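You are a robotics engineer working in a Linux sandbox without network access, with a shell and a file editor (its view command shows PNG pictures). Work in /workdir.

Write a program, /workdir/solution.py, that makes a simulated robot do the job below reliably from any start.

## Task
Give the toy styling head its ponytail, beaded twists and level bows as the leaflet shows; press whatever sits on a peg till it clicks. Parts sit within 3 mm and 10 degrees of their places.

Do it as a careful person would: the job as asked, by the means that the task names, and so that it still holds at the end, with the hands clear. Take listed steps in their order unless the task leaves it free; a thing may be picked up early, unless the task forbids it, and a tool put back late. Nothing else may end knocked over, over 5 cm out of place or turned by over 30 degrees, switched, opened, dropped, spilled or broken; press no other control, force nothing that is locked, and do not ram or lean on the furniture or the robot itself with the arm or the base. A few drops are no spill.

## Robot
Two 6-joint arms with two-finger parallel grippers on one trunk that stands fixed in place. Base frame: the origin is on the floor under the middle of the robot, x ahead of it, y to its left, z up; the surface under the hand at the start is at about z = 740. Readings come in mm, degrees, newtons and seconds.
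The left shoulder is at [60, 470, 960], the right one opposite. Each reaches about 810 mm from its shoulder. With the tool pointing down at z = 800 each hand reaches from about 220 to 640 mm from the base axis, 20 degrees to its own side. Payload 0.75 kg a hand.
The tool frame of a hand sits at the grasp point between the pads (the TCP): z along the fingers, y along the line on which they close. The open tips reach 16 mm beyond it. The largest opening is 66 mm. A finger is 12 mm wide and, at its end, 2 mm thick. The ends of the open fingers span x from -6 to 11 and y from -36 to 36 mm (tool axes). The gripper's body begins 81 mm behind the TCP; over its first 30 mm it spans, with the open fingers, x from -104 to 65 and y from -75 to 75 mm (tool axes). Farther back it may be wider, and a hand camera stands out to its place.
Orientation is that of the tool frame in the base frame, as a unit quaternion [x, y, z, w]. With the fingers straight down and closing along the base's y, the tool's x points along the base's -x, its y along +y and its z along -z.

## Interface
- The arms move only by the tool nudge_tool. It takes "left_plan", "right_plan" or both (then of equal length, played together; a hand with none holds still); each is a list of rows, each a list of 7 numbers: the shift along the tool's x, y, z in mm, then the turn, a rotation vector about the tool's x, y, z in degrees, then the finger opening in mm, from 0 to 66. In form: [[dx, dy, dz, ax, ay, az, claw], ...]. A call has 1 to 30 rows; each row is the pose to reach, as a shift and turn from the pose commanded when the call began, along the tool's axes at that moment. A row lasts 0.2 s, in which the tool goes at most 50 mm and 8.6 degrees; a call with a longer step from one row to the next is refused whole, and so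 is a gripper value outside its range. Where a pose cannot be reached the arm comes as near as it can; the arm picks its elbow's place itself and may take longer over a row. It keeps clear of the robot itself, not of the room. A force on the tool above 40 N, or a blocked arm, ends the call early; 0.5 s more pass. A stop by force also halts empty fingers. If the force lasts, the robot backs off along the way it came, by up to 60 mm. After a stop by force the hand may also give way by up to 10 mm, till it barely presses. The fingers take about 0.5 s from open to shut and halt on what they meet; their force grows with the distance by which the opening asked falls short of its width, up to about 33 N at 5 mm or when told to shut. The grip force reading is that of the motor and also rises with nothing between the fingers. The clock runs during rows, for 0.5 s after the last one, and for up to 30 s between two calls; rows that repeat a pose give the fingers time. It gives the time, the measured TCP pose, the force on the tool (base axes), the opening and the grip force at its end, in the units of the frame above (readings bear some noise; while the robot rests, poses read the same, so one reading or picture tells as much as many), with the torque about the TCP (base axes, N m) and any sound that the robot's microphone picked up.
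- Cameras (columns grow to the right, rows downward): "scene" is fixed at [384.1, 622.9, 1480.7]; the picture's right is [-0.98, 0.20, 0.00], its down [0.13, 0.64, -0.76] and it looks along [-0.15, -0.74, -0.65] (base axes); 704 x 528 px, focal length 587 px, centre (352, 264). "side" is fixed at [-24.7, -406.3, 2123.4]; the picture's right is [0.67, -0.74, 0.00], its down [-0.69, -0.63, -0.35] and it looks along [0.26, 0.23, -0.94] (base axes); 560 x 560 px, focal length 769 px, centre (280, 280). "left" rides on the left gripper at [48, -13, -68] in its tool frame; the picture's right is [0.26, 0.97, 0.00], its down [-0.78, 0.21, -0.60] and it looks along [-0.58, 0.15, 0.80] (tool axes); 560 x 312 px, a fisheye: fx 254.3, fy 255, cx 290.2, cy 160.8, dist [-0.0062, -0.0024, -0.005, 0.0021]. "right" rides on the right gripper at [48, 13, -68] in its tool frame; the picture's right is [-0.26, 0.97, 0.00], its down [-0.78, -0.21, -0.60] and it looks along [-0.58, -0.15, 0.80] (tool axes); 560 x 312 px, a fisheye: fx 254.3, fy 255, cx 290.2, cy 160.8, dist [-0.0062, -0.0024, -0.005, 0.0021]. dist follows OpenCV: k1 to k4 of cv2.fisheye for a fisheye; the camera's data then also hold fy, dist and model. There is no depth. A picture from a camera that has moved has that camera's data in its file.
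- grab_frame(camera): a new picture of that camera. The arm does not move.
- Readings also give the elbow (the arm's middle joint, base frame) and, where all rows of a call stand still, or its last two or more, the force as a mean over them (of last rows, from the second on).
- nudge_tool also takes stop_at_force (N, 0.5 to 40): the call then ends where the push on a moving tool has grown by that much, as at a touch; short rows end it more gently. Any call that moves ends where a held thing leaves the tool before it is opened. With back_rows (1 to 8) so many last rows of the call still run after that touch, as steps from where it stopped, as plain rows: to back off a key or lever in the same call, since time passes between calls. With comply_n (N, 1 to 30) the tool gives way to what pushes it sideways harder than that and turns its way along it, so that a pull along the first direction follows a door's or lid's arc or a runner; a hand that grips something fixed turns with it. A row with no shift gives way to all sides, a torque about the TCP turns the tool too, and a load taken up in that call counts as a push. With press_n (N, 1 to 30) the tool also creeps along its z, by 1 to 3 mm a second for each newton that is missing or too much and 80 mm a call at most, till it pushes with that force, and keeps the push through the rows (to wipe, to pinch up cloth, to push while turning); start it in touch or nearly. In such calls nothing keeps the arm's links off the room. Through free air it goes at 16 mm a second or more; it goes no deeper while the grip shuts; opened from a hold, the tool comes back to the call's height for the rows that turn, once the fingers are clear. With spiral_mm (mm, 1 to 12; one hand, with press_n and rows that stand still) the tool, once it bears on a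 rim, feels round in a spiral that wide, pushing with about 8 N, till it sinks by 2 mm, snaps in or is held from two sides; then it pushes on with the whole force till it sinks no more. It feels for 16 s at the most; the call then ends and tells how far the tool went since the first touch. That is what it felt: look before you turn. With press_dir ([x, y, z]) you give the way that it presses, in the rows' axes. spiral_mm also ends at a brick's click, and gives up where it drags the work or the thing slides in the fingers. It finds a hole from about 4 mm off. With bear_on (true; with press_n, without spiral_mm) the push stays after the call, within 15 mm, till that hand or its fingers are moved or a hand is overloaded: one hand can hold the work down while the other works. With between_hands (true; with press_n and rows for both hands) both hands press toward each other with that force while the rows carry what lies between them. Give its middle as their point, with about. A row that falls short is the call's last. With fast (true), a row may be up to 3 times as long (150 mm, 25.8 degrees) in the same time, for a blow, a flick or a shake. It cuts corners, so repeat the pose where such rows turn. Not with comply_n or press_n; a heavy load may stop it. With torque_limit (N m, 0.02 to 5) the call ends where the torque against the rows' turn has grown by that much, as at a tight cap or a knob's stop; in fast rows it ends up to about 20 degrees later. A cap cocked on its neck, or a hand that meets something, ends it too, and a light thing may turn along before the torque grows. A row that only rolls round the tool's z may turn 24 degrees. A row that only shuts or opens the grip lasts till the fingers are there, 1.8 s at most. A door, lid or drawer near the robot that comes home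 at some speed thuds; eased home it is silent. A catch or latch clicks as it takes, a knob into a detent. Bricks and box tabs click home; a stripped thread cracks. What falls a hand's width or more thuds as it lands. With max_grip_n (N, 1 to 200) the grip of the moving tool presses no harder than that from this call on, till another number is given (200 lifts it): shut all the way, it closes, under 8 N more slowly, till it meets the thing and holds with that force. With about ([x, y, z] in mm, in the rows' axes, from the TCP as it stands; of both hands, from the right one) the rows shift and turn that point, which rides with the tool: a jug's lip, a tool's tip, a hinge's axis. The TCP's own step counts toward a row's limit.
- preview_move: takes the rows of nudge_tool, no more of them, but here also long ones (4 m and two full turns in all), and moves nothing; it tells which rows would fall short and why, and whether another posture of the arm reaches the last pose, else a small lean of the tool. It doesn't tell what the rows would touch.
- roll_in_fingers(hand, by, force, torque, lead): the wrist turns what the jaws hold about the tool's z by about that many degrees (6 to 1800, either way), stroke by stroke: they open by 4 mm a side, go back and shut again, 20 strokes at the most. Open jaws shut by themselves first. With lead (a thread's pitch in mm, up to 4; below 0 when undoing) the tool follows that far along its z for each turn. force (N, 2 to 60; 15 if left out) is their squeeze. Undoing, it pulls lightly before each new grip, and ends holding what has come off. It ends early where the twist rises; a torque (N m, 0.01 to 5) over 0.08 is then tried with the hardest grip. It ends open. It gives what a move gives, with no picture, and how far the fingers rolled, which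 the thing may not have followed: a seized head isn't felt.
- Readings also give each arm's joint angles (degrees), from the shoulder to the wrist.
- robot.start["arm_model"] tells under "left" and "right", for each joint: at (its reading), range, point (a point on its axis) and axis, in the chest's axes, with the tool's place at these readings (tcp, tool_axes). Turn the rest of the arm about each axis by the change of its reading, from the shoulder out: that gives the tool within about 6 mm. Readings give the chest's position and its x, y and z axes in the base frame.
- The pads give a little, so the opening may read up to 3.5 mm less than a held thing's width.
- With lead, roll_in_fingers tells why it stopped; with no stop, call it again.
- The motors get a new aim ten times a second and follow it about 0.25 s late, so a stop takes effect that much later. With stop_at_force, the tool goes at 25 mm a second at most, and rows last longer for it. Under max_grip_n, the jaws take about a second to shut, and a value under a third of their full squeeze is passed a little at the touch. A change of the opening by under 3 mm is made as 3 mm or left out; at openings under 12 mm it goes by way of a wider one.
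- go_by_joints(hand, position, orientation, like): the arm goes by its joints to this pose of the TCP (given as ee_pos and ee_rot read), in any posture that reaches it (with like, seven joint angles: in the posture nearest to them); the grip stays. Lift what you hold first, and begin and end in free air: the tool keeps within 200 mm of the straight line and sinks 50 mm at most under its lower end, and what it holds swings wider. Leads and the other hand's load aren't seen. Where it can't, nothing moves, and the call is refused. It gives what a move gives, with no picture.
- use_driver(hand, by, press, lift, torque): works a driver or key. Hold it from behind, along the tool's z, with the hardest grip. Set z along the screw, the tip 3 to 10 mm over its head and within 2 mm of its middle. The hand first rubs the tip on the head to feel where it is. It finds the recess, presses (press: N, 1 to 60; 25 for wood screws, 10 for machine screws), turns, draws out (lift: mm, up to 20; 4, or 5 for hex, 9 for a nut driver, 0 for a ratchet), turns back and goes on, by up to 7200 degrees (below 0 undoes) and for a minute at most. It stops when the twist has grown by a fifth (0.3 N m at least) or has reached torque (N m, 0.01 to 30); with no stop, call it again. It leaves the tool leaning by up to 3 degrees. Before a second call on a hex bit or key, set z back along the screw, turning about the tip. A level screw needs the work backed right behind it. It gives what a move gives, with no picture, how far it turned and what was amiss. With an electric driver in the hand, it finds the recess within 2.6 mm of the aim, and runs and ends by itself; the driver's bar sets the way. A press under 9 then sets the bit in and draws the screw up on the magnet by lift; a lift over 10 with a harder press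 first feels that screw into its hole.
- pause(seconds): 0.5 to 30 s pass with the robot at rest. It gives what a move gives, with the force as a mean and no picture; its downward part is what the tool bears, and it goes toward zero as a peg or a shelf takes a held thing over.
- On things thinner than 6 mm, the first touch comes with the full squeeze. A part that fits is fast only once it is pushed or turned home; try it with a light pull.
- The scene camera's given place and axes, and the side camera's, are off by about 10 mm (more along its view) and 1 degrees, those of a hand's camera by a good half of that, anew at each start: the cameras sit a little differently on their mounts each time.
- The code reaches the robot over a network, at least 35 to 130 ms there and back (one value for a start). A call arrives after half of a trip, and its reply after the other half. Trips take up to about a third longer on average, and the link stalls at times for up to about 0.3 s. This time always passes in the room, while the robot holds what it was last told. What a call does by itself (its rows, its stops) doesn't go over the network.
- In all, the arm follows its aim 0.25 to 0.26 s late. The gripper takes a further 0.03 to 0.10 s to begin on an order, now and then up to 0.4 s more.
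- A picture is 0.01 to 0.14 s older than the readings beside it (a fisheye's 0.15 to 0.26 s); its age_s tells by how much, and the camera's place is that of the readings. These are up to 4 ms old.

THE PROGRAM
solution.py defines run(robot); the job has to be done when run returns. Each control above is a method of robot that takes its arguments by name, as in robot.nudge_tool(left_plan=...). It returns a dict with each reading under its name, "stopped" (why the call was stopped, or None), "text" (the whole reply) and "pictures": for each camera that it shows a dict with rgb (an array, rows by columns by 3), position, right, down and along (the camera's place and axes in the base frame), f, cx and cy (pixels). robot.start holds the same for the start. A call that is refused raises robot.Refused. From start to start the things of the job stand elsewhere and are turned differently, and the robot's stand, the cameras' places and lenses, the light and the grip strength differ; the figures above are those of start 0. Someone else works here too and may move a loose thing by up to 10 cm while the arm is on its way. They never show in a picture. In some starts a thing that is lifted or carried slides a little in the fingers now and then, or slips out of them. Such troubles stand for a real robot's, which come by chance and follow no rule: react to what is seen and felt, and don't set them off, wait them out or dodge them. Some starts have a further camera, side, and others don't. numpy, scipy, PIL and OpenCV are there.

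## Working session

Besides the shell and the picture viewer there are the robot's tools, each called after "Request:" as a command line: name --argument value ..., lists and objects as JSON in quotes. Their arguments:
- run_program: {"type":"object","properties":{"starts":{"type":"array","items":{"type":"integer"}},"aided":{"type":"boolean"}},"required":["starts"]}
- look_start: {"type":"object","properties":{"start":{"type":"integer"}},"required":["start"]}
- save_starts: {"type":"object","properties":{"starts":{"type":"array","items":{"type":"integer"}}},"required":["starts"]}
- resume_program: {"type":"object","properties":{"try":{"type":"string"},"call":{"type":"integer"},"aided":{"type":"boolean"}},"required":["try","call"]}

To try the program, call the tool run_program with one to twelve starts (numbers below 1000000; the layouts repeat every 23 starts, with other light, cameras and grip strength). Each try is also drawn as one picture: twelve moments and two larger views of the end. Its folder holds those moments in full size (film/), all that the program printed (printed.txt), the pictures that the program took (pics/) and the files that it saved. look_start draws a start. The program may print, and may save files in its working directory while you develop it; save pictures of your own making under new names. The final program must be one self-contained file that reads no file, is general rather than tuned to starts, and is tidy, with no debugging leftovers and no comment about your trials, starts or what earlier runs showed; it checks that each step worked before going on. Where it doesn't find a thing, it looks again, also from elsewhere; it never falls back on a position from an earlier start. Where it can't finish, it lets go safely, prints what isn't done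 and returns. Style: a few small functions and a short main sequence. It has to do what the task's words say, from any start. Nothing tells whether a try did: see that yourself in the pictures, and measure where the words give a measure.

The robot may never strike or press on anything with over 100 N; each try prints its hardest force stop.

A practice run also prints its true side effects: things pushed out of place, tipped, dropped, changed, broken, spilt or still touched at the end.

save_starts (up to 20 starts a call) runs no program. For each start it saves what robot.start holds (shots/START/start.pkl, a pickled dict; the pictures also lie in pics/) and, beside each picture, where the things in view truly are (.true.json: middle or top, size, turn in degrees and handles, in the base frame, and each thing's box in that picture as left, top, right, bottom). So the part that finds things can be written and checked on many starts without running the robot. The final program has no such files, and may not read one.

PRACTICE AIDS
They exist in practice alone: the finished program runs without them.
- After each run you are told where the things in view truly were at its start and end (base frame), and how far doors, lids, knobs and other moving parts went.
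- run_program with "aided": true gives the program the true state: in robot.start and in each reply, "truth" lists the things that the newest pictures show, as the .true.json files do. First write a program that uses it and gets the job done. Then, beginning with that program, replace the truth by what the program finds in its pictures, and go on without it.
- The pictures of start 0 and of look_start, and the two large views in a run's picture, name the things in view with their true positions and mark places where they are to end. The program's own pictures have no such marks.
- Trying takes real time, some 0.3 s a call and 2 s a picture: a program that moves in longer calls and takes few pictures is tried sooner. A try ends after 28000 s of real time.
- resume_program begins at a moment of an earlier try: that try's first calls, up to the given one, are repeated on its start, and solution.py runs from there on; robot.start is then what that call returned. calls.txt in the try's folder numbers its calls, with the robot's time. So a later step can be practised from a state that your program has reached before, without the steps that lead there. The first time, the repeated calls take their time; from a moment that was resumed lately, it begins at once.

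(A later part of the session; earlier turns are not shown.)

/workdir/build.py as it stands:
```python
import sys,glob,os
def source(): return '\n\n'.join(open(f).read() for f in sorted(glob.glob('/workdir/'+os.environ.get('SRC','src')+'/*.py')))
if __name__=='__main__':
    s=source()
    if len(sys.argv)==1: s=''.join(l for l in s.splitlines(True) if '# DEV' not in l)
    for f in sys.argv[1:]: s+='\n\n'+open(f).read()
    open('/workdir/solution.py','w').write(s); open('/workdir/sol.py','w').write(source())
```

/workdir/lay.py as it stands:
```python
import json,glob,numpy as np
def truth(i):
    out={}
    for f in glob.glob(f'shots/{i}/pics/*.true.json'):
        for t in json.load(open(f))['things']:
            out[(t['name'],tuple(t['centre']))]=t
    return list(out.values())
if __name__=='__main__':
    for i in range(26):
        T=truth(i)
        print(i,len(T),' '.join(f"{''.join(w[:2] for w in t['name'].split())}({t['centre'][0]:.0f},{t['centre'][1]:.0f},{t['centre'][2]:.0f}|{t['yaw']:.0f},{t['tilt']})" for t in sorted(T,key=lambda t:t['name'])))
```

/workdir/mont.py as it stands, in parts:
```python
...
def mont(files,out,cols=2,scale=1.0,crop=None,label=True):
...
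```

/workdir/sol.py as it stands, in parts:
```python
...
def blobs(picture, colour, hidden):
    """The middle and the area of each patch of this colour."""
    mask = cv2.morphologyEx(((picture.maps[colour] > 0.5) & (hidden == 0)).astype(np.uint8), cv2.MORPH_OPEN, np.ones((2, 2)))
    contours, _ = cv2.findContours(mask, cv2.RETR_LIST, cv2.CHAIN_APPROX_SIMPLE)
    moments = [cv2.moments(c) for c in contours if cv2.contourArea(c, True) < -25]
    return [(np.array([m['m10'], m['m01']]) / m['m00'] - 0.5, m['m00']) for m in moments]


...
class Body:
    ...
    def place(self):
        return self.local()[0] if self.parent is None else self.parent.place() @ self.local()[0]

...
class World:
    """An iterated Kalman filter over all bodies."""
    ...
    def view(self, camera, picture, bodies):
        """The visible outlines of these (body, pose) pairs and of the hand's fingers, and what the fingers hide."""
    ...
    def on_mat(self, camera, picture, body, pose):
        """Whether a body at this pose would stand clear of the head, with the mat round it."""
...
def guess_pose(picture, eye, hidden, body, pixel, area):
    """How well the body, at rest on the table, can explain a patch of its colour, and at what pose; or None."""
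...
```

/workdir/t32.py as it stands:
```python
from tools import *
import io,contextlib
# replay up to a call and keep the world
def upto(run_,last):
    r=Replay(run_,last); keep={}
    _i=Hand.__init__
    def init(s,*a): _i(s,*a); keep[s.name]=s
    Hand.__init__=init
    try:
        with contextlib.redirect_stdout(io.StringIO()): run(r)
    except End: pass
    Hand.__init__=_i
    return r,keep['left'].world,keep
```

```bash
cd /workdir && cat runs/022_start49/notes.txt; echo ------; cat runs/022_start26/notes.txt; echo -----; cat runs/022_start72/notes.txt; ls runs/022_start72 runs/022_start72/pics; cat mont.py tools.py
```

```text
easel [ 163. -126.] missing []
stem right 9.4 tilt 90 relay # 39
   reverse 0.79 0.57
   reverse 0.66 0.51
   at [-0.1  1.5  0.4] fit 0.58 gap -1.0 held 0.88 [-2.4  0.4 -0.4] [ 1. -0. -3.]
   reverse 0.9 0.67
   left 0.88 1.05 [ 0.7  0.6 -1.6  0.3 -0.2  0. ]
stem left 0.6 tilt 75  # 57
   reverse 0.92 0.73
   reverse 0.94 0.6
   at [-1.8  0.8  0.1] fit 0.96 gap -1.0 held 0.95 [-0.6  0.5  1. ] [ 0.  0. -0.]
   fit 0.77 0.81 lined 0.4,0.5,11.2 down -0.3,0.7,3.2 20N(23) -0.3,0.9,1.6 tool [ 1.  -0.3 -1.3]
   left 0.80 0.74 [ 0.  -0.   0.2  0.4  0.  -0. ]
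scrunchie left 0.4 tilt 28  # 88
   at [-0.  -0.   0.5] fit 0.98 gap -2.3 held 1.00 [ 0.  -0.1 -0. ] [-0.  0. -0.]
   fit 1.00 0.00 lined -0.2,-0.4,47.1 down -0.7,-0.8,1.5 tool [ 1.6 -0.7 -0.9]
   left 1.00 1.00 [-0.2 -0.2  0.   0.2 -0.1  0. ]
ring left 1.2 tilt 28  # 115
   at [-0.2  0.1 -0.3] fit 1.00 gap -0.5 held 1.00 [-0.1  0.5  0.6] [ 0. -0.  0.]
   fit 1.00 0.00 lined -0.2,0.4,31.4 down -1.0,0.2,1.6 tool [ 0.9  1.1 -1.5]
   left 1.00 1.00 [-0.8 -0.1  0.1  0.1 -0.4 -0. ]
puff right 3.6 tilt 44  # 144
   at [-0.5 -1.   1.5] fit 0.94 gap -3.4 held 0.97 [-0.1 -0.   0.6] [-0.  1. -0.]
puff: the part cannot be brought there as it is held
   left 0.95 1.00 [ 0.6 -2.2 -0.   0.   0.   0. ]
puff left 0.5 tilt 28  # 164
   at [ 2.2 -0.2 -0.6] fit 0.95 gap -2.3 held 0.85 [0.3 0.1 0.4] [ 0. -0.  0.]
   fit 0.94 0.00 lined 0.1,0.3,10.8 (-2.2,-0.3,8.4 X-2.3,-0.4,8.4 (-2.8,-0.1,8.6 X-2.7,-0.1,8.6 down 0.4,-0.5,1.2 20N(23) 0.8,0.2,-0.6 tool [-0.9  0.5  0.2]
   left 0.96 0.46 [ 0.  -0.   0.   0.   0.4  0. ]
pink twist right 15.2 tilt -74 relay # 198
   at [ 2.3 -0.1  0.5] fit 0.65 gap -18.2
pink twist: the fingers did not close on the part as meant
pink twist right 17.9 tilt -74 relay # 210
pink twist: the part is no longer where it was
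pink twist left 22.2 tilt -98 relay # 212
   at [-0.2 -0.5  0.2] fit 0.34 gap -20.4
pink twist: the fingers did not close on the part as meant
pink twist left 23.5 tilt 98 relay # 223
pink twist: the part is no longer where it was
pink twist left 50.7 tilt 78 relay # 252
   at [-2.5 -0.9 -0.3] fit 0.74 gap -18.2
pink twist: the fingers did not close on the part as meant
pink twist right 10.1 tilt -114 relay # 284
   at [ 0.5  0.1 -0.6] fit 0.09 gap -18.2
pink twist: the fingers did not close on the part as meant
pink twist left 41.4 tilt 61 relay # 303
   route -3.6
pink twist: the part is no longer where it was
pink twist left 45.5 tilt 61 relay # 314
   route -3.5
   at [1.  0.7 0.7] fit 0.39 gap -7.8
pink twist: the fingers did not close on the part as meant
pink twist right 23.4 tilt -140 relay # 353
pink twist: something is in the way
pink twist right 28.3 tilt -139 relay # 356
   at [-1.3 -0.7 -0.6] fit 0.96 gap -0.8 held 0.99 [-0.6 -1.  -0.6] [1. 1. 1.]
   left 0.94 1.02 [-0.2  0.9  0.3  2.4  0.6 -0. ]
Not done: pink twist, blue twist, white bead, white bead, purple bead, purple bead, pink bobble, blue bobble, bow, bow. The pink twist: it kept going wrong.
------
easel [ 163. -120.] missing []
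stem right 9.3 tilt 90 relay # 39
   reverse 0.76 0.55
   reverse 0.7 0.54
   at [-0.3 -0.6 -0.7] fit 0.66 gap 0.3 held 0.87 [-2.5 -1.1  0.1] [ 3. -0. -7.]
   reverse 0.89 0.65
   left 0.89 1.04 [-1.1 -1.1  0.  -0.8  0.7 -0.1]
stem left 0.6 tilt 75  # 55
   reverse 0.92 0.69
   reverse 0.94 0.55
   at [-0.5  0.4 -1. ] fit 0.95 gap -1.1 held 0.89 [-0.4  0.6  0.8] [0. 0. 0.]
   fit 0.76 1.00 lined 0.4,-0.2,11.5 (0.6,-0.2,9.1 p-0.1,0.9,3.5 down -0.4,0.1,3.4 20N(23) -0.1,0.5,1.7 tool [ 1.4 -0.4 -1.1]
   left 0.79 0.70 [-0.  -0.   0.2  0.2  0.2 -0. ]
scrunchie left 0.4 tilt 28  # 88
   at [0.1 0.9 1. ] fit 1.00 gap -2.4 held 1.00 [ 0.3  0.1 -0. ] [ 0.  0. -0.]
   fit 0.99 0.00 lined -0.4,-0.2,46.5 (-0.6,0.1,26.0 p0.9,-0.3,18.2 (-0.4,0.2,15.6 p1.0,-0.5,9.3 down -0.3,-0.2,3.1 tool [ 1.4  0.1 -2.6]
   left 0.98 1.00 [ 0.2 -0.1  0.   0.4  0.1  0. ]
ring left 1.2 tilt 28  # 119
   at [0.1 0.1 1.1] fit 1.00 gap -0.6 held 1.00 [-0.4 -0.6  0.6] [0. 0. 0.]
   fit 1.00 0.00 lined -0.1,0.2,32.7 down 0.2,-0.4,1.8 tool [ 1.  -0.5 -1.4]
   left 1.00 1.00 [ 0.4 -0.5  0.1  0.2  0.1  0. ]
puff right 3.6 tilt 44  # 147
   at [ 1.   0.2 -1. ] fit 0.94 gap -3.3 held 1.00 [0.  0.1 0.1] [-0.  0. -0.]
puff: the part cannot be brought there as it is held
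   left 0.96 1.00 [-0.9 -0.  -0.  -0.   0.   0. ]
puff left 0.5 tilt 28  # 167
   at [ 1.1  0.3 -0.7] fit 0.98 gap -2.4 held 0.97 [1.1 0.1 0.3] [ 0. -0.  0.]
   fit 0.96 0.00 lined 0.6,0.5,10.5 (-0.9,-0.7,7.9 p0.4,-0.2,1.9 down -0.3,-0.9,1.7 20N(24) 0.2,-0.5,0.2 tool [-0.  -0.3 -0.1]
   left 0.98 0.49 [ 0.  -0.   0.   0.2  0.1  0. ]
pink twist right 15.2 tilt -74 relay # 194
   at [ 3.  -1.5  0.3] fit 0.72 gap -18.2
pink twist: the fingers did not close on the part as meant
pink twist right 18.1 tilt -74 relay # 205
pink twist: the part is no longer where it was
pink twist left 16.1 tilt -127 relay # 229
   at [ 1.1 -1.1  1.2] fit 0.63 gap 5.4 held 0.70 [-2.1  0.6 -0.8] [-0.  2. -0.]
   left 0.66 1.07 [ 0.7  7.8  7.  45.2 -4.7 -0. ]
pink twist left 2.5 tilt 60  # 248
   at [-0.6 -1.3 -0.2] fit 0.63 gap -0.3 held 0.64 [-1.5 -0.4  0.3] [-0. -2. -1.]
   fit 0.67 0.53 lined 0.0,1.4,10.1 (0.4,1.9,6.2 X0.5,1.9,6.3 Y0.3,1.8,6.4 (0.0,2.4,6.2 X0.1,2.5,6.3 Y0.1,2.5,6.4 (0.9,1.2,6.0 X1.0,1.2,6.1 Y0.9,1.2,6.2 (1.4,3.4,6.1 X1.5,3.4,6.2 Y1.3,3.4,6.3 (-1.3,1.6,6.3 X-1.2,1.5,6.3 Y-1.2,1.5,6.6 (0.3,-1.4,6.0 X0.3,-1.4,6.1 Y0.3,-1.5,6.1 (-0.3,-0.1,6.0 X-0.3,-0.1,6.3 Y-0.3,-0.0,6.3 (-1.0,0.3,6.0 X-1.0,0.1,6.2 Y-0.8,0.2,6.3 down 2.1,-0.1,4.9 30N(25) -0.1,-1.0,-3.6 tool [-3.7  0.7  2. ]
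   left 0.97 0.92 [-0.1  0.1 -0.1 -0.9 -0.1  0.2]
blue twist right 3.0 tilt 75  # 312
   at [1.2 0.1 0.4] fit 0.95 gap -0.3 held 0.92 [-0.8  0.1  0.6] [0. 1. 0.]
   fit 0.74 0.94 lined 1.2,-0.2,11.9 (2.2,-1.2,9.3 X2.6,-1.2,9.2 (-0.7,-0.8,8.5 p-2.4,-0.1,5.7 down -1.2,-0.2,2.2 20N(20) -1.7,-0.1,1.1 tool [ 0.7  0.7 -2. ]
   left 0.86 0.91 [-0.  -0.1 -0.1  0.5 -0.1 -0.1]
white bead left 0.2 tilt 28  # 350
   at [-0.3  0.9 -1.1] fit 1.00 gap -0.2 held 1.00 [-0.2  0.1 -0.2] [-0. -1. -0.]
   fit 1.00 0.00 lined -0.8,0.6,44.9 down 0.5,0.4,2.1 tool [ 0.9  0.3 -2.1]
   left 1.00 0.88 [-0.1  0.   0.2  0.2  0.1 -0. ]
white bead right 0.7 tilt 28  # 380
   at [-0.2 -0.1  1.1] fit 1.00 gap -0.5 held 0.88 [0.2 0.2 0. ] [ 0. -0.  0.]
   fit 1.00 0.00 lined 1.5,0.2,44.0 (-0.4,2.7,36.6 p0.8,-0.9,32.0 down 0.6,0.9,2.3 tool [ 2.   0.3 -1.7]
   left 1.00 0.80 [ 0.6 -0.6  0.1  1.1  1.   0. ]
purple bead left 0.5 tilt 20  # 412
   at [ 0.2 -0.8  0.1] fit 1.00 gap -0.5 held 1.00 [-0.6 -0.2  0.6] [-0. -5. -0.]
   fit 1.00 0.00 lined 0.1,0.4,28.6 (1.3,-1.4,20.7 X1.4,-1.2,20.8 Y1.2,-0.3,20.0 (1.5,-1.2,20.2 X1.3,-0.6,20.1 Y1.1,-0.2,19.6 (1.5,-1.5,20.0 X1.3,-0.3,19.6 Y0.8,-0.4,19.0 (1.6,-1.2,19.5 X1.4,-0.8,19.4 Y1.1,-0.3,19.0 (-0.6,0.1,18.5 p-0.1,1.3,12.7 down -0.6,0.2,2.0 tool [ 0.2 -0.1 -2.1]
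   left 1.00 1.00 [ 0.5  0.1  0.1 -0.1  0.4  0. ]
purple bead right 0.4 tilt 28  # 459
   at [ 0.7 -1.3  0.3] fit 0.98 gap -0.5 held 0.99 [-0.1 -0.1  0.3] [ 0. -0.  0.]
   fit 0.99 0.00 lined -1.5,0.3,29.6 (0.2,-0.4,20.6 p-0.3,2.4,16.4 down -0.2,-0.1,3.1 tool [ 1.7  0.  -2.6]
   left 1.00 1.00 [-0.8 -0.2  0.1 -1.1 -0.7  0. ]
pink bobble left 0.3 tilt 28  # 487
   at [-0.3  0.3  0.4] fit 1.00 gap -0.9 held 1.00 [-0.1 -0.3  0.2] [0. 0. 0.]
   fit 1.00 0.00 lined 0.6,-1.9,10.9 (-3.6,-2.8,10.7 X-3.7,-2.7,10.6 (-3.5,2.2,9.7 X-3.7,2.2,9.7 (0.5,-3.5,9.6 X0.3,-3.3,9.7 (-3.0,2.2,9.6 X-3.2,2.3,9.7 (-2.4,-3.4,9.6 X-2.6,-3.3,9.8 (0.1,1.5,9.2 p1.4,0.2,4.3 down 0.7,-0.1,2.2 20N(22) 0.4,-0.0,1.3 tool [ 0.4 -0.3 -0.9]
   left 1.00 0.90 [ 0.   0.   0.  -0.1  0.  -0. ]
blue bobble right 0.4 tilt 28  # 532
   at [ 0.6 -0.2 -0.6] fit 1.00 gap -1.2 held 1.00 [ 0.  -0.   0.1] [-0. -0. -0.]
   fit 0.98 0.00 lined 1.4,-1.4,12.1 (1.6,1.7,6.9 X1.2,1.7,6.8 Y1.2,1.8,6.8 (1.8,-1.4,11.9 X2.2,-1.5,11.8 (2.4,-1.7,9.8 X2.6,-2.0,9.8 (1.0,-0.1,9.5 X1.5,-0.1,9.2 (-0.5,-0.7,9.9 X0.3,-0.4,9.7 (0.9,-0.5,9.4 X1.3,-0.6,9.4 (0.1,1.5,8.8 p-0.1,2.0,7.4 down 0.5,1.7,5.0 34N(23) 0.0,0.9,1.2
   fit 0.99 0.00 lined 1.0,-0.1,11.1 (3.5,-1.0,9.7 X3.6,-1.1,9.7 down 0.7,0.9,4.1 34N(27) 0.3,0.9,0.9
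   fit 0.99 0.00 lined 0.4,-0.9,11.9 (2.1,-0.8,10.3 X2.7,-0.4,10.1 (0.3,1.7,8.5 p-0.3,1.1,6.2 down 0.4,0.9,4.0 34N(28) 0.4,0.7,1.1
blue bobble: the part does not go onto its pin
   left 1.00 1.00 [-2.3 -1.1  0.   0.  -0.   0. ]
blue bobble right 0.3 tilt 28  # 640
   at [0.6 0.6 0.4] fit 1.00 gap -0.6 held 1.00 [-0.1  0.1  0.1] [-0. -0. -0.]
   fit 0.98 0.00 lined -0.2,1.7,11.9 (0.9,-0.2,9.2 X0.5,-0.5,9.3 down 0.5,-0.2,3.2 25N(18) -0.5,-0.3,2.3 tool [ 1.   0.3 -2. ]
   left 0.98 0.94 [ 0.  -0.1  0.1  0.2  0.1  0. ]
bow left 4.9 tilt 0  # 670
   at [1.3 0.  0.2] fit 0.93 gap -0.2 held 0.91 [-0.   0.1  0.9] [-0. -1. -0.]
   fit 0.91 0.81 lined -1.1,-0.2,10.5 down -0.5,0.1,1.6 tool [ 0.4 -0.1 -1.6]
   left 0.96 0.93 [ 0.2 -0.   0.1  0.4 -0.  -0. ]
bow right 1.4 tilt 20  # 694
   at [ 0.5 -0.7  0.2] fit 0.98 gap -0.2 held 0.98 [-0.  -0.1  1.3] [ 0. -3.  0.]
   fit 0.97 0.53 lined 1.2,-0.5,11.9 down -0.6,0.2,2.3 tool [ 0.6 -0.4 -2.4]
   left 0.94 1.00 [-0.1  0.1  0.1 -0.2 -0.2 -0.3]
-----
Not done: stem, scrunchie, ring, puff, pink twist, blue twist, white bead, white bead, purple bead, purple bead, pink bobble, blue bobble, bow, bow. The stem: the head is nowhere to be seen.
runs/022_start72:
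calls.txt
film
film.png
log.pkl
notes.txt
pics
printed.txt
solution.py

runs/022_start72/pics:
000_left.json
000_left.png
000_right.json
000_right.png
000_scene.json
000_scene.png
000_side.json
000_side.png
005_left.json
005_left.png
009_left.json
009_left.png
011_left.json
011_left.png
014_left.json
014_left.png
016_left.json
016_left.png
020_right.json
020_right.png
024_right.json
024_right.png
026_right.json
026_right.png
029_right.json
029_right.png
031_right.json
031_right.png
import sys,cv2,numpy as np
def mont(files,out,cols=2,scale=1.0,crop=None,label=True):
    ims=[]
    for f in files:
        im=cv2.imread(f) if isinstance(f,str) else f
        if crop: im=im[crop[1]:crop[3],crop[0]:crop[2]]
        im=cv2.resize(im,None,fx=scale,fy=scale,interpolation=cv2.INTER_CUBIC if scale>1 else cv2.INTER_AREA)
        if label and isinstance(f,str): cv2.putText(im,f.split('/')[-1][:-4],(3,14),0,.5,(0,255,255),1)
        ims.append(im)
    H=max(i.shape[0] for i in ims);W=max(i.shape[1] for i in ims)
    ims=[cv2.copyMakeBorder(i,0,H-i.shape[0],0,W-i.shape[1],cv2.BORDER_CONSTANT) for i in ims]
    while len(ims)%cols: ims.append(np.zeros_like(ims[0]))
    cv2.imwrite(out,np.vstack([np.hstack(ims[i:i+cols]) for i in range(0,len(ims),cols)]))
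if __name__=='__main__':
    a=sys.argv[1:]; crop=None
    if a[2].count(',')==3: crop=list(map(int,a.pop(2).split(',')))
    mont(a[2:],'v/a.png',int(a[0]),float(a[1]),crop)
import os; os.environ['OMP_NUM_THREADS']='1'; os.environ['OPENBLAS_NUM_THREADS']='1'
import build,sys,time,pickle,glob; exec(compile(build.source(),'sol.py','exec')); open('/workdir/sol.py','w').write(build.source())
_d=open('/workdir/dev.py').read(); exec(_d[_d.index('def rel('):])
from lay import truth
from mont import mont
np.set_printoptions(suppress=True,linewidth=200,precision=2)
HEAD={0:(378,-100),3:(478,100),4:(428,0),9:(428,-100),10:(478,50),12:(478,-50),18:(478,-150)}
for L,p in (((1,2,11,14,19,22),(428,-150)),((5,13),(478,-100)),((6,15),(378,-100)),((7,8,17,20),(428,-50)),((16,21),(428,50))):
    for i in L: HEAD[i]=p
NM={'ponytail stem':'stem','pink toy scrunchie':'scrunchie','yellow ponytail ring':'ring','curly hair puff':'puff','green toy bow':'bow'}
def short(n): return NM.get(n) or n.split()[0]+' '+n.split()[-1]
def tpose(t):
    n=short(t['name']); sh=SHAPES[n]; x,y,_=t['centre']
    if sh.lies: return shift(x,y,TABLE)@turn('z',t['yaw']-(90 if n=='stem' else 0))@shift(20-t['size'][2]/2)@sh.rest
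    return shift(x,y,TABLE)@turn('z',t['yaw']+90)
def tparts(i): return [(short(t['name']),tpose(t)) for t in truth(i%23) if short(t['name']) in SHAPES]
def make(i):
    w=World(); w.put(w.head,None,shift(*HEAD[i%23],TABLE),np.ones(6))
    for n,T in tparts(i):
        w.put(next(p for p in w.missing() if p.name==n),None,T,np.ones(6))
    return w
def errors(w,i):
    T=tparts(i); out=[]
    for p in w.parts:
        if not p.known: out.append(p.name+':?'); continue
        if p.parent: continue
        d=min((t for n,t in T if n==p.name),key=lambda t:norm(t[:3,3]-p.pose[:3,3]))
        e=p.pose[:3,3]-d[:3,3]; s=f'{p.name[:2]+p.name.split()[-1][:2]}:{e[0]:.0f},{e[1]:.0f}'
        if p.shape.lies or not p.shape.round: a=to_vector(p.pose@inv(d))[5]; s+=f'/{(a+90)%180-90 if not p.shape.round else a:.0f}'
        out.append(s)
    return ' '.join(out)
def overlay(world,camera,picture,rgb,sc=2,text=''):
    im=cv2.resize((255*(rgb[...,::-1]/255.)**.75).astype(np.uint8),None,fx=sc,fy=sc,interpolation=cv2.INTER_CUBIC)
    outs,_=world.view(camera,picture,[(b,b.place()) for b in world.things if b.known])
    for b,O in outs.items():
        col=(0,255,255) if b.fit and b.fit>SEEN else (0,0,255)
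        for o in O:
            for u in np.round(((o.pixels+.5)*sc-.5)*16).astype(int): cv2.circle(im,tuple(map(int,u)),12,col,-1,cv2.LINE_AA,4)
        if O and b.fit is not None: cv2.putText(im,f'{b.fit*10:.0f}',tuple(map(int,O[0].pixels.max(0)*sc)),0,.4,(255,0,0),1)
    cv2.putText(im,text,(3,14),0,.5,(0,255,255),1)
    return im
class End(BaseException): pass
class Replay:
    class Refused(Exception): pass
    def __init__(s,run,last=10**9):
        run=str(run).split(':')+['*']; s.dir=glob.glob(f'/workdir/runs/{int(run[0]):03d}_start{run[1]}')[0]; s.no=int(s.dir.split('start')[1].split('_')[0]); s.log=pickle.load(open(s.dir+'/log.pkl','rb')); s.start=s.log[0][2]; s.n=0; s.last=last
        F=sorted((f for f in glob.glob(s.dir+'/pics/*.png') if '/000_' not in f),key=lambda f:int(f.split('/')[-1].split('_')[0])); s.files=dict(zip([i for i,e in enumerate(s.log) if e[0]=='grab_frame'],F))
    def __getattr__(s,name):
        def call(**kw):
            s.n+=1
            if s.n>=len(s.log) or s.n>s.last or s.log[s.n][0]!=name: print('replay ends at',s.n,name); raise End
            rep=s.log[s.n][2]
            if name=='grab_frame':
                c=kw['camera']; s.rgb=cv2.imread(s.files[s.n])[...,::-1].copy(); rep=dict(rep,pictures={c:dict(rep['pictures'][c],rgb=s.rgb)})
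            return rep
        return call
EASEL={i:(162.5,-124,0) for i in range(23)}; EASEL.update({0:(160.5,-136,0),10:(131.4,-116.6,-1.3),13:(146.7,-123.4,-.3),14:(156.5,-135,0),17:(141.4,-117,-2.6),21:(156.7,-121.6,1.4),22:(143.8,-104.5,-2.8)})
def true_easel(i): x,y,a=EASEL[i%23]; return shift(*HEAD[i%23],TABLE)@shift(x,y)@turn('z',a)@turn('y',28.5)
```

```bash
cd /workdir && ls runs/022_start72/pics | head -40; ls runs/022_start49/pics | head; ls runs/022_start49/pics | wc -l; ls runs/022_start26/pics | grep -c png; ls runs/022_start72/film; for d in runs/020* runs/022*; do echo $d $(ls $d/pics | grep -c png); done
```

```text
000_left.json
000_left.png
000_right.json
000_right.png
000_scene.json
000_scene.png
000_side.json
000_side.png
005_left.json
005_left.png
009_left.json
009_left.png
011_left.json
011_left.png
014_left.json
014_left.png
016_left.json
016_left.png
020_right.json
020_right.png
024_right.json
024_right.png
026_right.json
026_right.png
029_right.json
029_right.png
031_right.json
031_right.png
000_left.json
000_left.png
000_right.json
000_right.png
000_scene.json
000_scene.png
000_side.json
000_side.png
005_left.json
005_left.png
248
173
00_0s.png
01_6s.png
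02_6s.png
03_12s.png
04_21s.png
05_29s.png
06_29s.png
07_38s.png
08_47s.png
09_54s.png
10_54s.png
11_54s.png
runs/020_start26 72
runs/020_start35 138
runs/020_start41 163
runs/020_start42 134
runs/020_start43 117
runs/020_start49 78
runs/020_start52 70
runs/020_start56 120
runs/020_start60 145
runs/020_start61 129
runs/020_start63 132
runs/020_start68 131
runs/022_start26 173
runs/022_start46 128
runs/022_start49 124
runs/022_start51 136
runs/022_start52 127
runs/022_start60 124
runs/022_start64 135
runs/022_start72 14
```

```bash
cd /workdir && python3 mont.py 3 1 runs/022_start72/pics/0[0-9][1-9]_*.png runs/022_start72/pics/020_right.png runs/022_start72/pics/000_right.png runs/022_start72/pics/000_left.png
```

```text
(no output)
```

View /workdir/v/a.png

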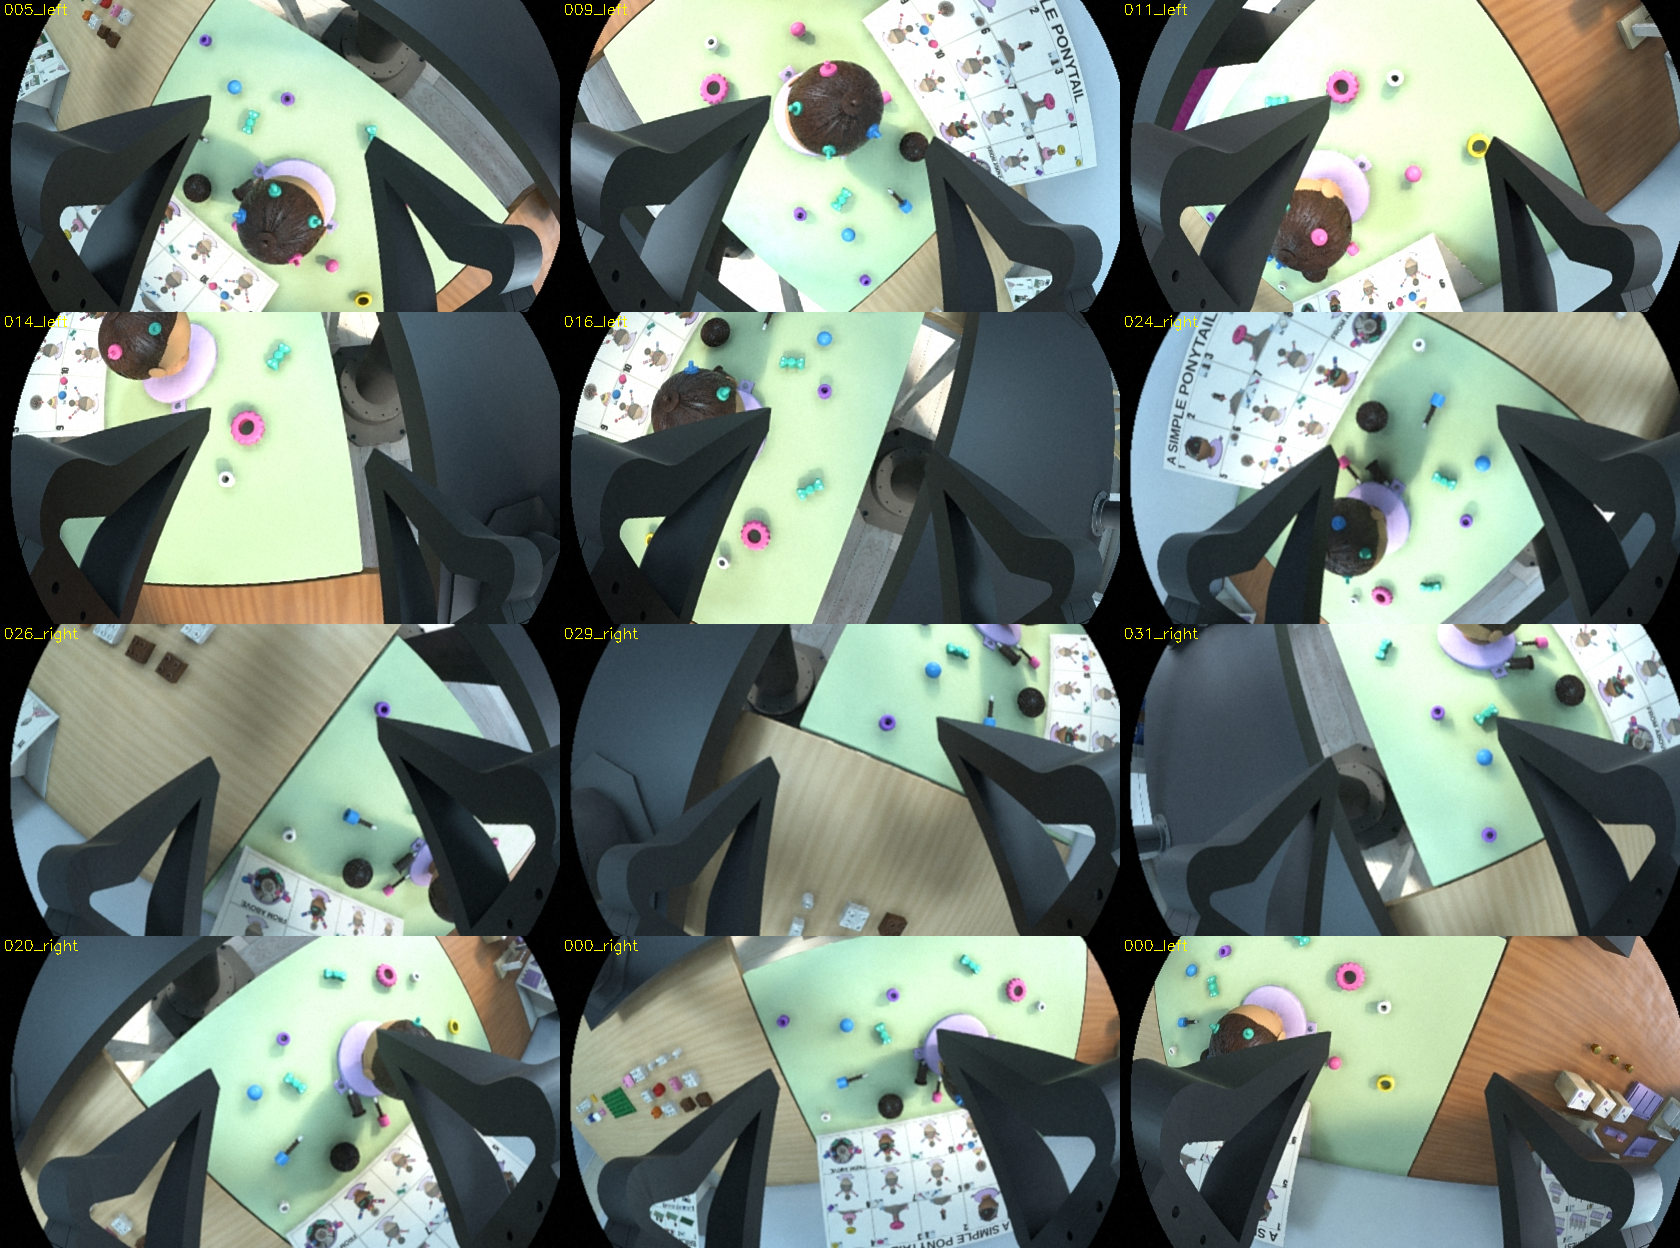

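```bash
cd /workdir && cat > t36.py <<'EOF'
from t32 import *
ims=[]
_f=World.find
def find(self,camera,picture,body):
    if body is self.head:
        _, hidden = self.view(camera, picture, [])
        ims.append(np.dstack([picture.maps['hair'],picture.maps['mat'],picture.maps['lilac']]).__mul__(255).astype(np.uint8))
        for pixel,area in blobs(picture,'hair',hidden):
            if area>800:
                g=guess_pose(picture,camera.place(),hidden,body,pixel,area)
                print(len(ims),pixel.round(),area,g and (round(g[0],2),g[1][:2,3].round(),self.on_mat(camera,picture,body,g[1])),file=sys.stderr)
    return _f(self,camera,picture,body)
World.find=find
upto(sys.argv[1],40); mont(ims,'v/a.png',3,1)
EOF
SRC=src_022 python3 t36.py 22:72
```

```text
1 [279. 225.] 4470.5 None
1 [522. 188.] 1945.0 None
1 [394.  68.] 2435.0 None
1 [547.  23.] 1191.0 None
1 [18. 46.] 3811.5 None
2 [277. 109.] 5663.5 None
2 [547.  21.] 1087.5 None
2 [18. 49.] 4094.0 None
3 [191. 242.] 3009.5 None
3 [520. 109.] 10139.5 None
3 [161.  17.] 991.5 None
3 [17. 47.] 3698.0 None
4 [365. 212.] 902.5 None
4 [373. 100.] 3858.5 None
4 [548.  22.] 1091.5 None
4 [135.  28.] 3922.0 None
4 [17. 47.] 3772.5 None
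5 [313. 214.] 4576.0 None
5 [349.  98.] 807.0 None
5 [136.  85.] 3319.0 None
5 [547.  22.] 1154.0 None
5 [18. 48.] 3961.5 None
6 [523.  41.] 3836.0 None
6 [ 72. 124.] 14745.0 None
7 [237. 225.] 3149.5 None
7 [546.  59.] 2577.0 None
7 [ 13. 123.] 6047.0 None
8 [547.  25.] 1242.0 None
8 [444.  26.] 2055.0 None
8 [ 14. 121.] 6300.5 None
9 [193.  85.] 8523.5 None
9 [547.  23.] 1198.0 None
9 [ 13. 124.] 6457.5 None
10 [269. 267.] 2645.5 None
10 [242. 159.] 3032.5 None
10 [547.  22.] 1168.0 None
10 [ 14. 120.] 6426.5 None
```

View /workdir/v/a.png

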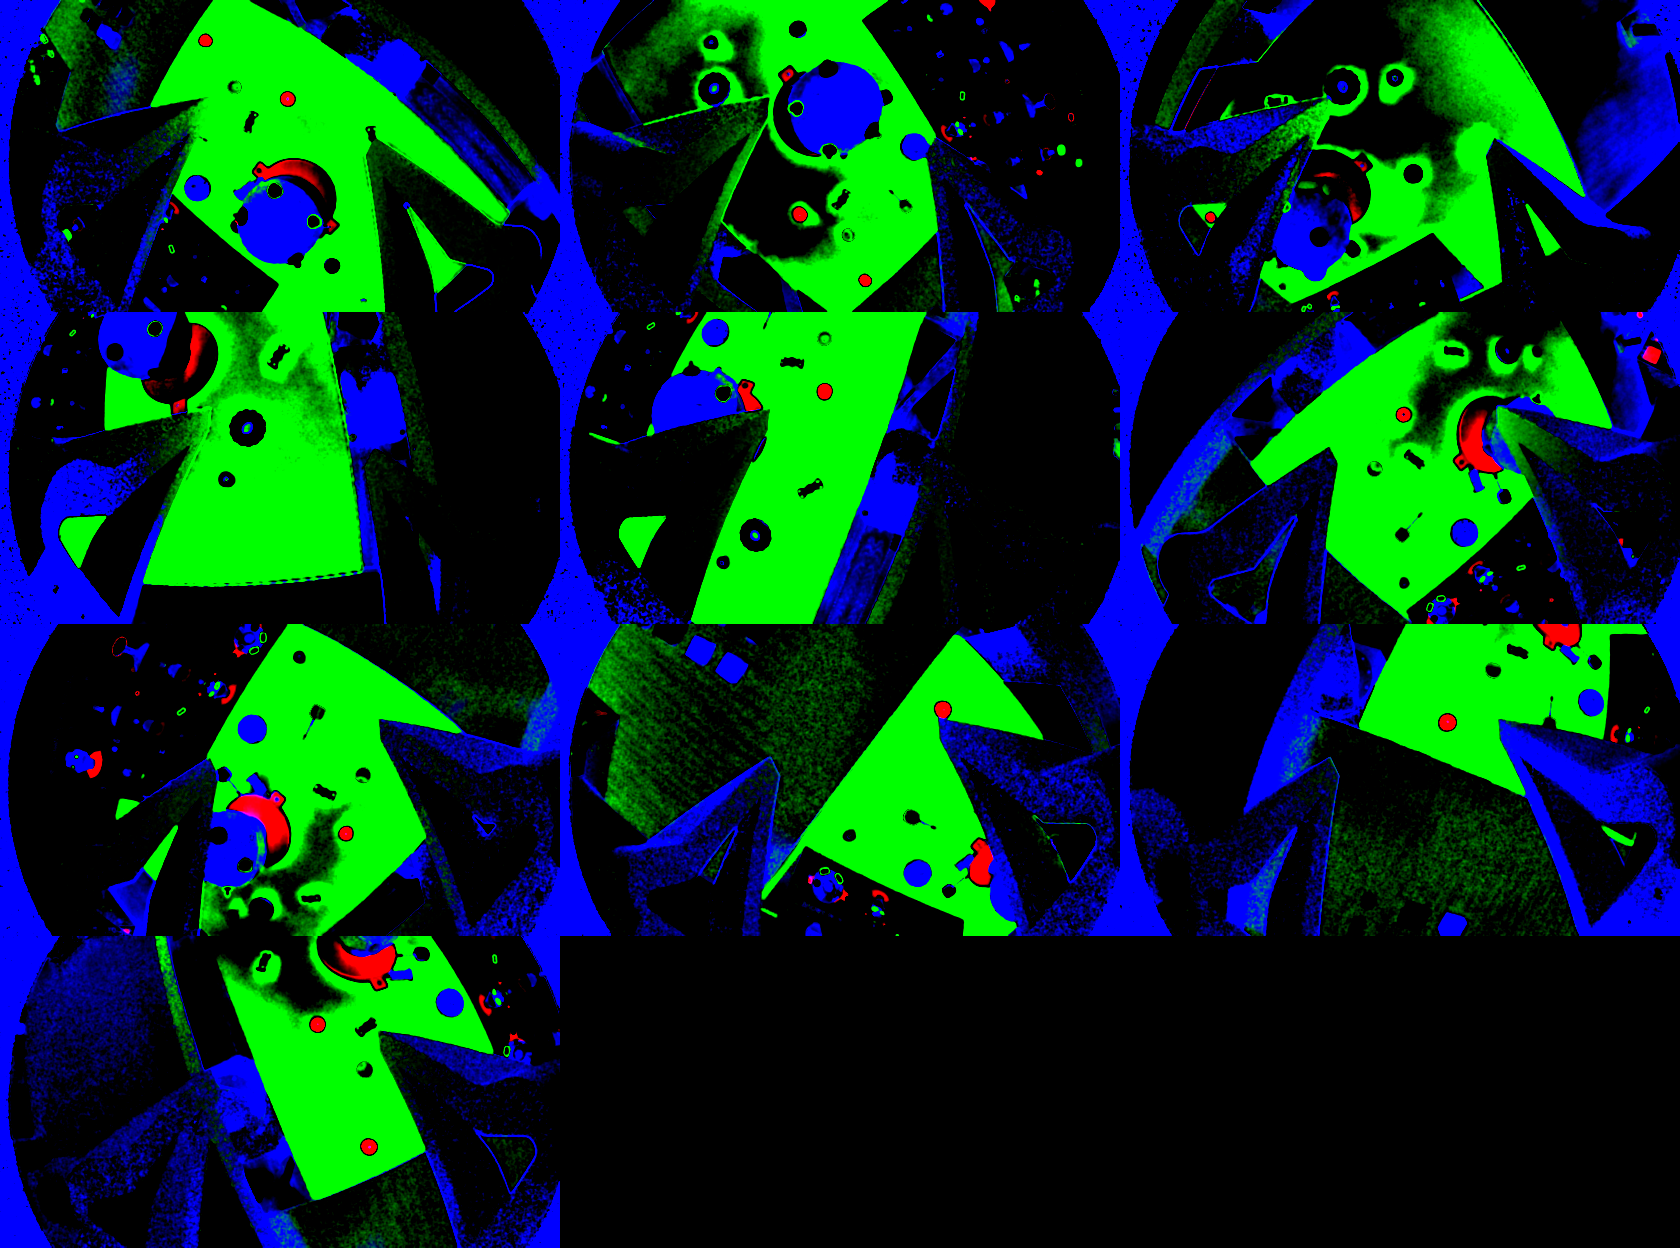

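```bash
cd /workdir && cat > t37.py <<'EOF'
import cv2,numpy as np
d='runs/022_start72/pics/'
for f,pts in (('009_left',[(200,220),(180,240),(220,190),(240,190),(280,190),(300,260),(120,60),(100,30),(180,60),(220,115),(222,130),(228,143),(224,95),(151,36),(146,42),(450,60),(350,60)]),('005_left',[(290,165),(310,170),(325,185),(331,205),(275,168),(340,150),(260,60)]),('011_left',[(230,30),(260,120),(240,180),(225,160),(205,160),(245,195),(170,80),(150,85),(281,78),(270,74)])):
    im=cv2.GaussianBlur(cv2.imread(d+f+'.png')[...,::-1].astype(np.float32),(0,0),.7)
    print(f)
    for x,y in pts:
        r,g,b=im[y,x]; print('  ',(x,y),im[y,x].round(),'gn',round((g-(r+b)/2)/(g+10),3), cv2.cvtColor(im[y:y+1,x:x+1],cv2.COLOR_RGB2HSV)[0,0].round(2))
EOF
python3 t37.py; python3 mont.py 2 3 100,0,380,280 runs/022_start72/pics/009_left.png runs/022_start72/pics/011_left.png
```

```text
009_left
   (200, 220) [243. 255. 254.] gn 0.023 [1.7544e+02 5.0000e-02 2.5479e+02]
   (180, 240) [ 98. 125. 110.] gn 0.157 [146.86   0.22 125.02]
   (220, 190) [253. 255. 246.] gn 0.02 [7.0900e+01 3.0000e-02 2.5497e+02]
   (240, 190) [251. 254. 241.] gn 0.031 [7.2460e+01 5.0000e-02 2.5435e+02]
   (280, 190) [188. 251. 203.] gn 0.212 [1.3389e+02 2.5000e-01 2.5052e+02]
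   (300, 260) [215. 254. 224.] gn 0.131 [1.3469e+02 1.6000e-01 2.5413e+02]
   (120, 60) [246. 255. 225.] gn 0.073 [7.8150e+01 1.2000e-01 2.5482e+02]
   (100, 30) [242. 255. 223.] gn 0.085 [8.511e+01 1.200e-01 2.549e+02]
   (180, 60) [246. 255. 224.] gn 0.075 [7.6510e+01 1.2000e-01 2.5465e+02]
   (220, 115) [255. 254. 255.] gn -0.002 [288.91   0.   255.  ]
   (222, 130) [254. 254. 255.] gn -0.002 [237.98   0.   254.83]
   (228, 143) [251. 252. 252.] gn 0.002 [177.09   0.   252.25]
   (224, 95) [255. 251. 255.] gn -0.017 [3.0000e+02 2.0000e-02 2.5488e+02]
   (151, 36) [250. 254. 241.] gn 0.034 [7.7560e+01 5.0000e-02 2.5442e+02]
   (146, 42) [253. 254. 251.] gn 0.009 [8.1620e+01 1.0000e-02 2.5401e+02]
   (450, 60) [113. 120. 119.] gn 0.035 [1.6969e+02 6.0000e-02 1.2045e+02]
   (350, 60) [255. 254. 255.] gn -0.001 [322.19   0.   254.92]
005_left
   (290, 165) [221. 215. 252.] gn -0.094 [2.5013e+02 1.4000e-01 2.5155e+02]
   (310, 170) [236. 227. 255.] gn -0.078 [2.5890e+02 1.1000e-01 2.5481e+02]
   (325, 185) [248. 236. 254.] gn -0.059 [2.7877e+02 7.0000e-02 2.5385e+02]
   (331, 205) [251. 241. 254.] gn -0.046 [2.8615e+02 5.0000e-02 2.5410e+02]
   (275, 168) [196. 193. 245.] gn -0.135 [2.4342e+02 2.1000e-01 2.4508e+02]
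   (340, 150) [225. 250. 212.] gn 0.121 [9.9460e+01 1.5000e-01 2.4992e+02]
   (260, 60) [201. 242. 211.] gn 0.144 [1.3456e+02 1.7000e-01 2.4250e+02]
011_left
   (230, 30) [253. 254. 238.] gn 0.032 [6.4000e+01 6.0000e-02 2.5369e+02]
   (260, 120) [254. 255. 235.] gn 0.039 [6.123e+01 8.000e-02 2.549e+02]
   (240, 180) [253. 242. 253.] gn -0.044 [3.0028e+02 4.0000e-02 2.5266e+02]
   (225, 160) [253. 253. 253.] gn -0.002 [314.98   0.   253.47]
   (205, 160) [254. 254. 255.] gn -0.002 [287.47   0.   254.54]
   (245, 195) [255. 233. 255.] gn -0.09 [2.9981e+02 9.0000e-02 2.5494e+02]
   (170, 80) [255. 255. 255.] gn 0.0 [183.03   0.   254.71]
   (150, 85) [254. 254. 255.] gn -0.002 [265.51   0.   254.74]
   (281, 78) [253. 254. 249.] gn 0.013 [8.2140e+01 2.0000e-02 2.5445e+02]
   (270, 74) [254. 254. 253.] gn 0.005 [8.7440e+01 1.0000e-02 2.5444e+02]
```

View /workdir/v/a.png

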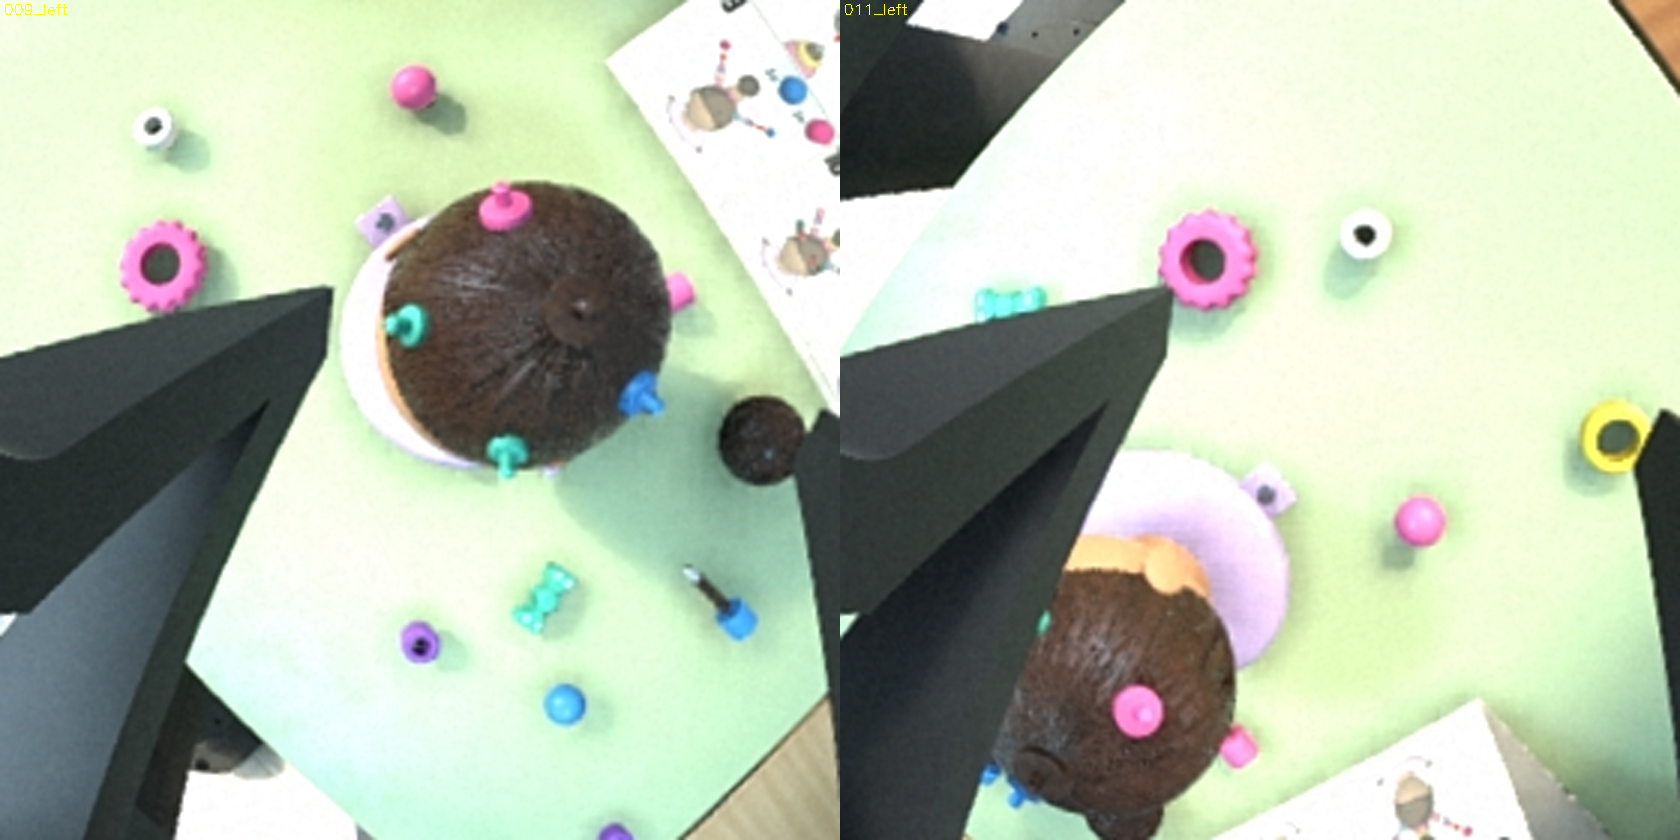

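```bash
cd /workdir && cat t6.py | head -30; SRC=src_022 python3 t6.py empty.py 22:49 198 226 3 1.0 | tail -3
```

```text
from tools import *
import io,contextlib
# usage: t6.py script run first last [cols scale]  -> overlays of pictures with call numbers in range
exec(open(sys.argv[1]).read()); _l=Hand.look
def look(s,*a):
    _l(s,*a)
    if r.n>=int(sys.argv[3]): ims.append(overlay(s.world,s.camera,Picture(dict(r.log[r.n][2]['pictures'][s.name],rgb=r.rgb)),r.rgb,text=str(r.n)))
Hand.look=look
r=Replay(sys.argv[2],int(sys.argv[4])); ims=[]
try:
    with contextlib.redirect_stdout(io.StringIO()): run(r)
except End: pass
mont(ims,'v/a.png',int((sys.argv+[3])[5]),float((sys.argv+[.5,.5])[6]))
```

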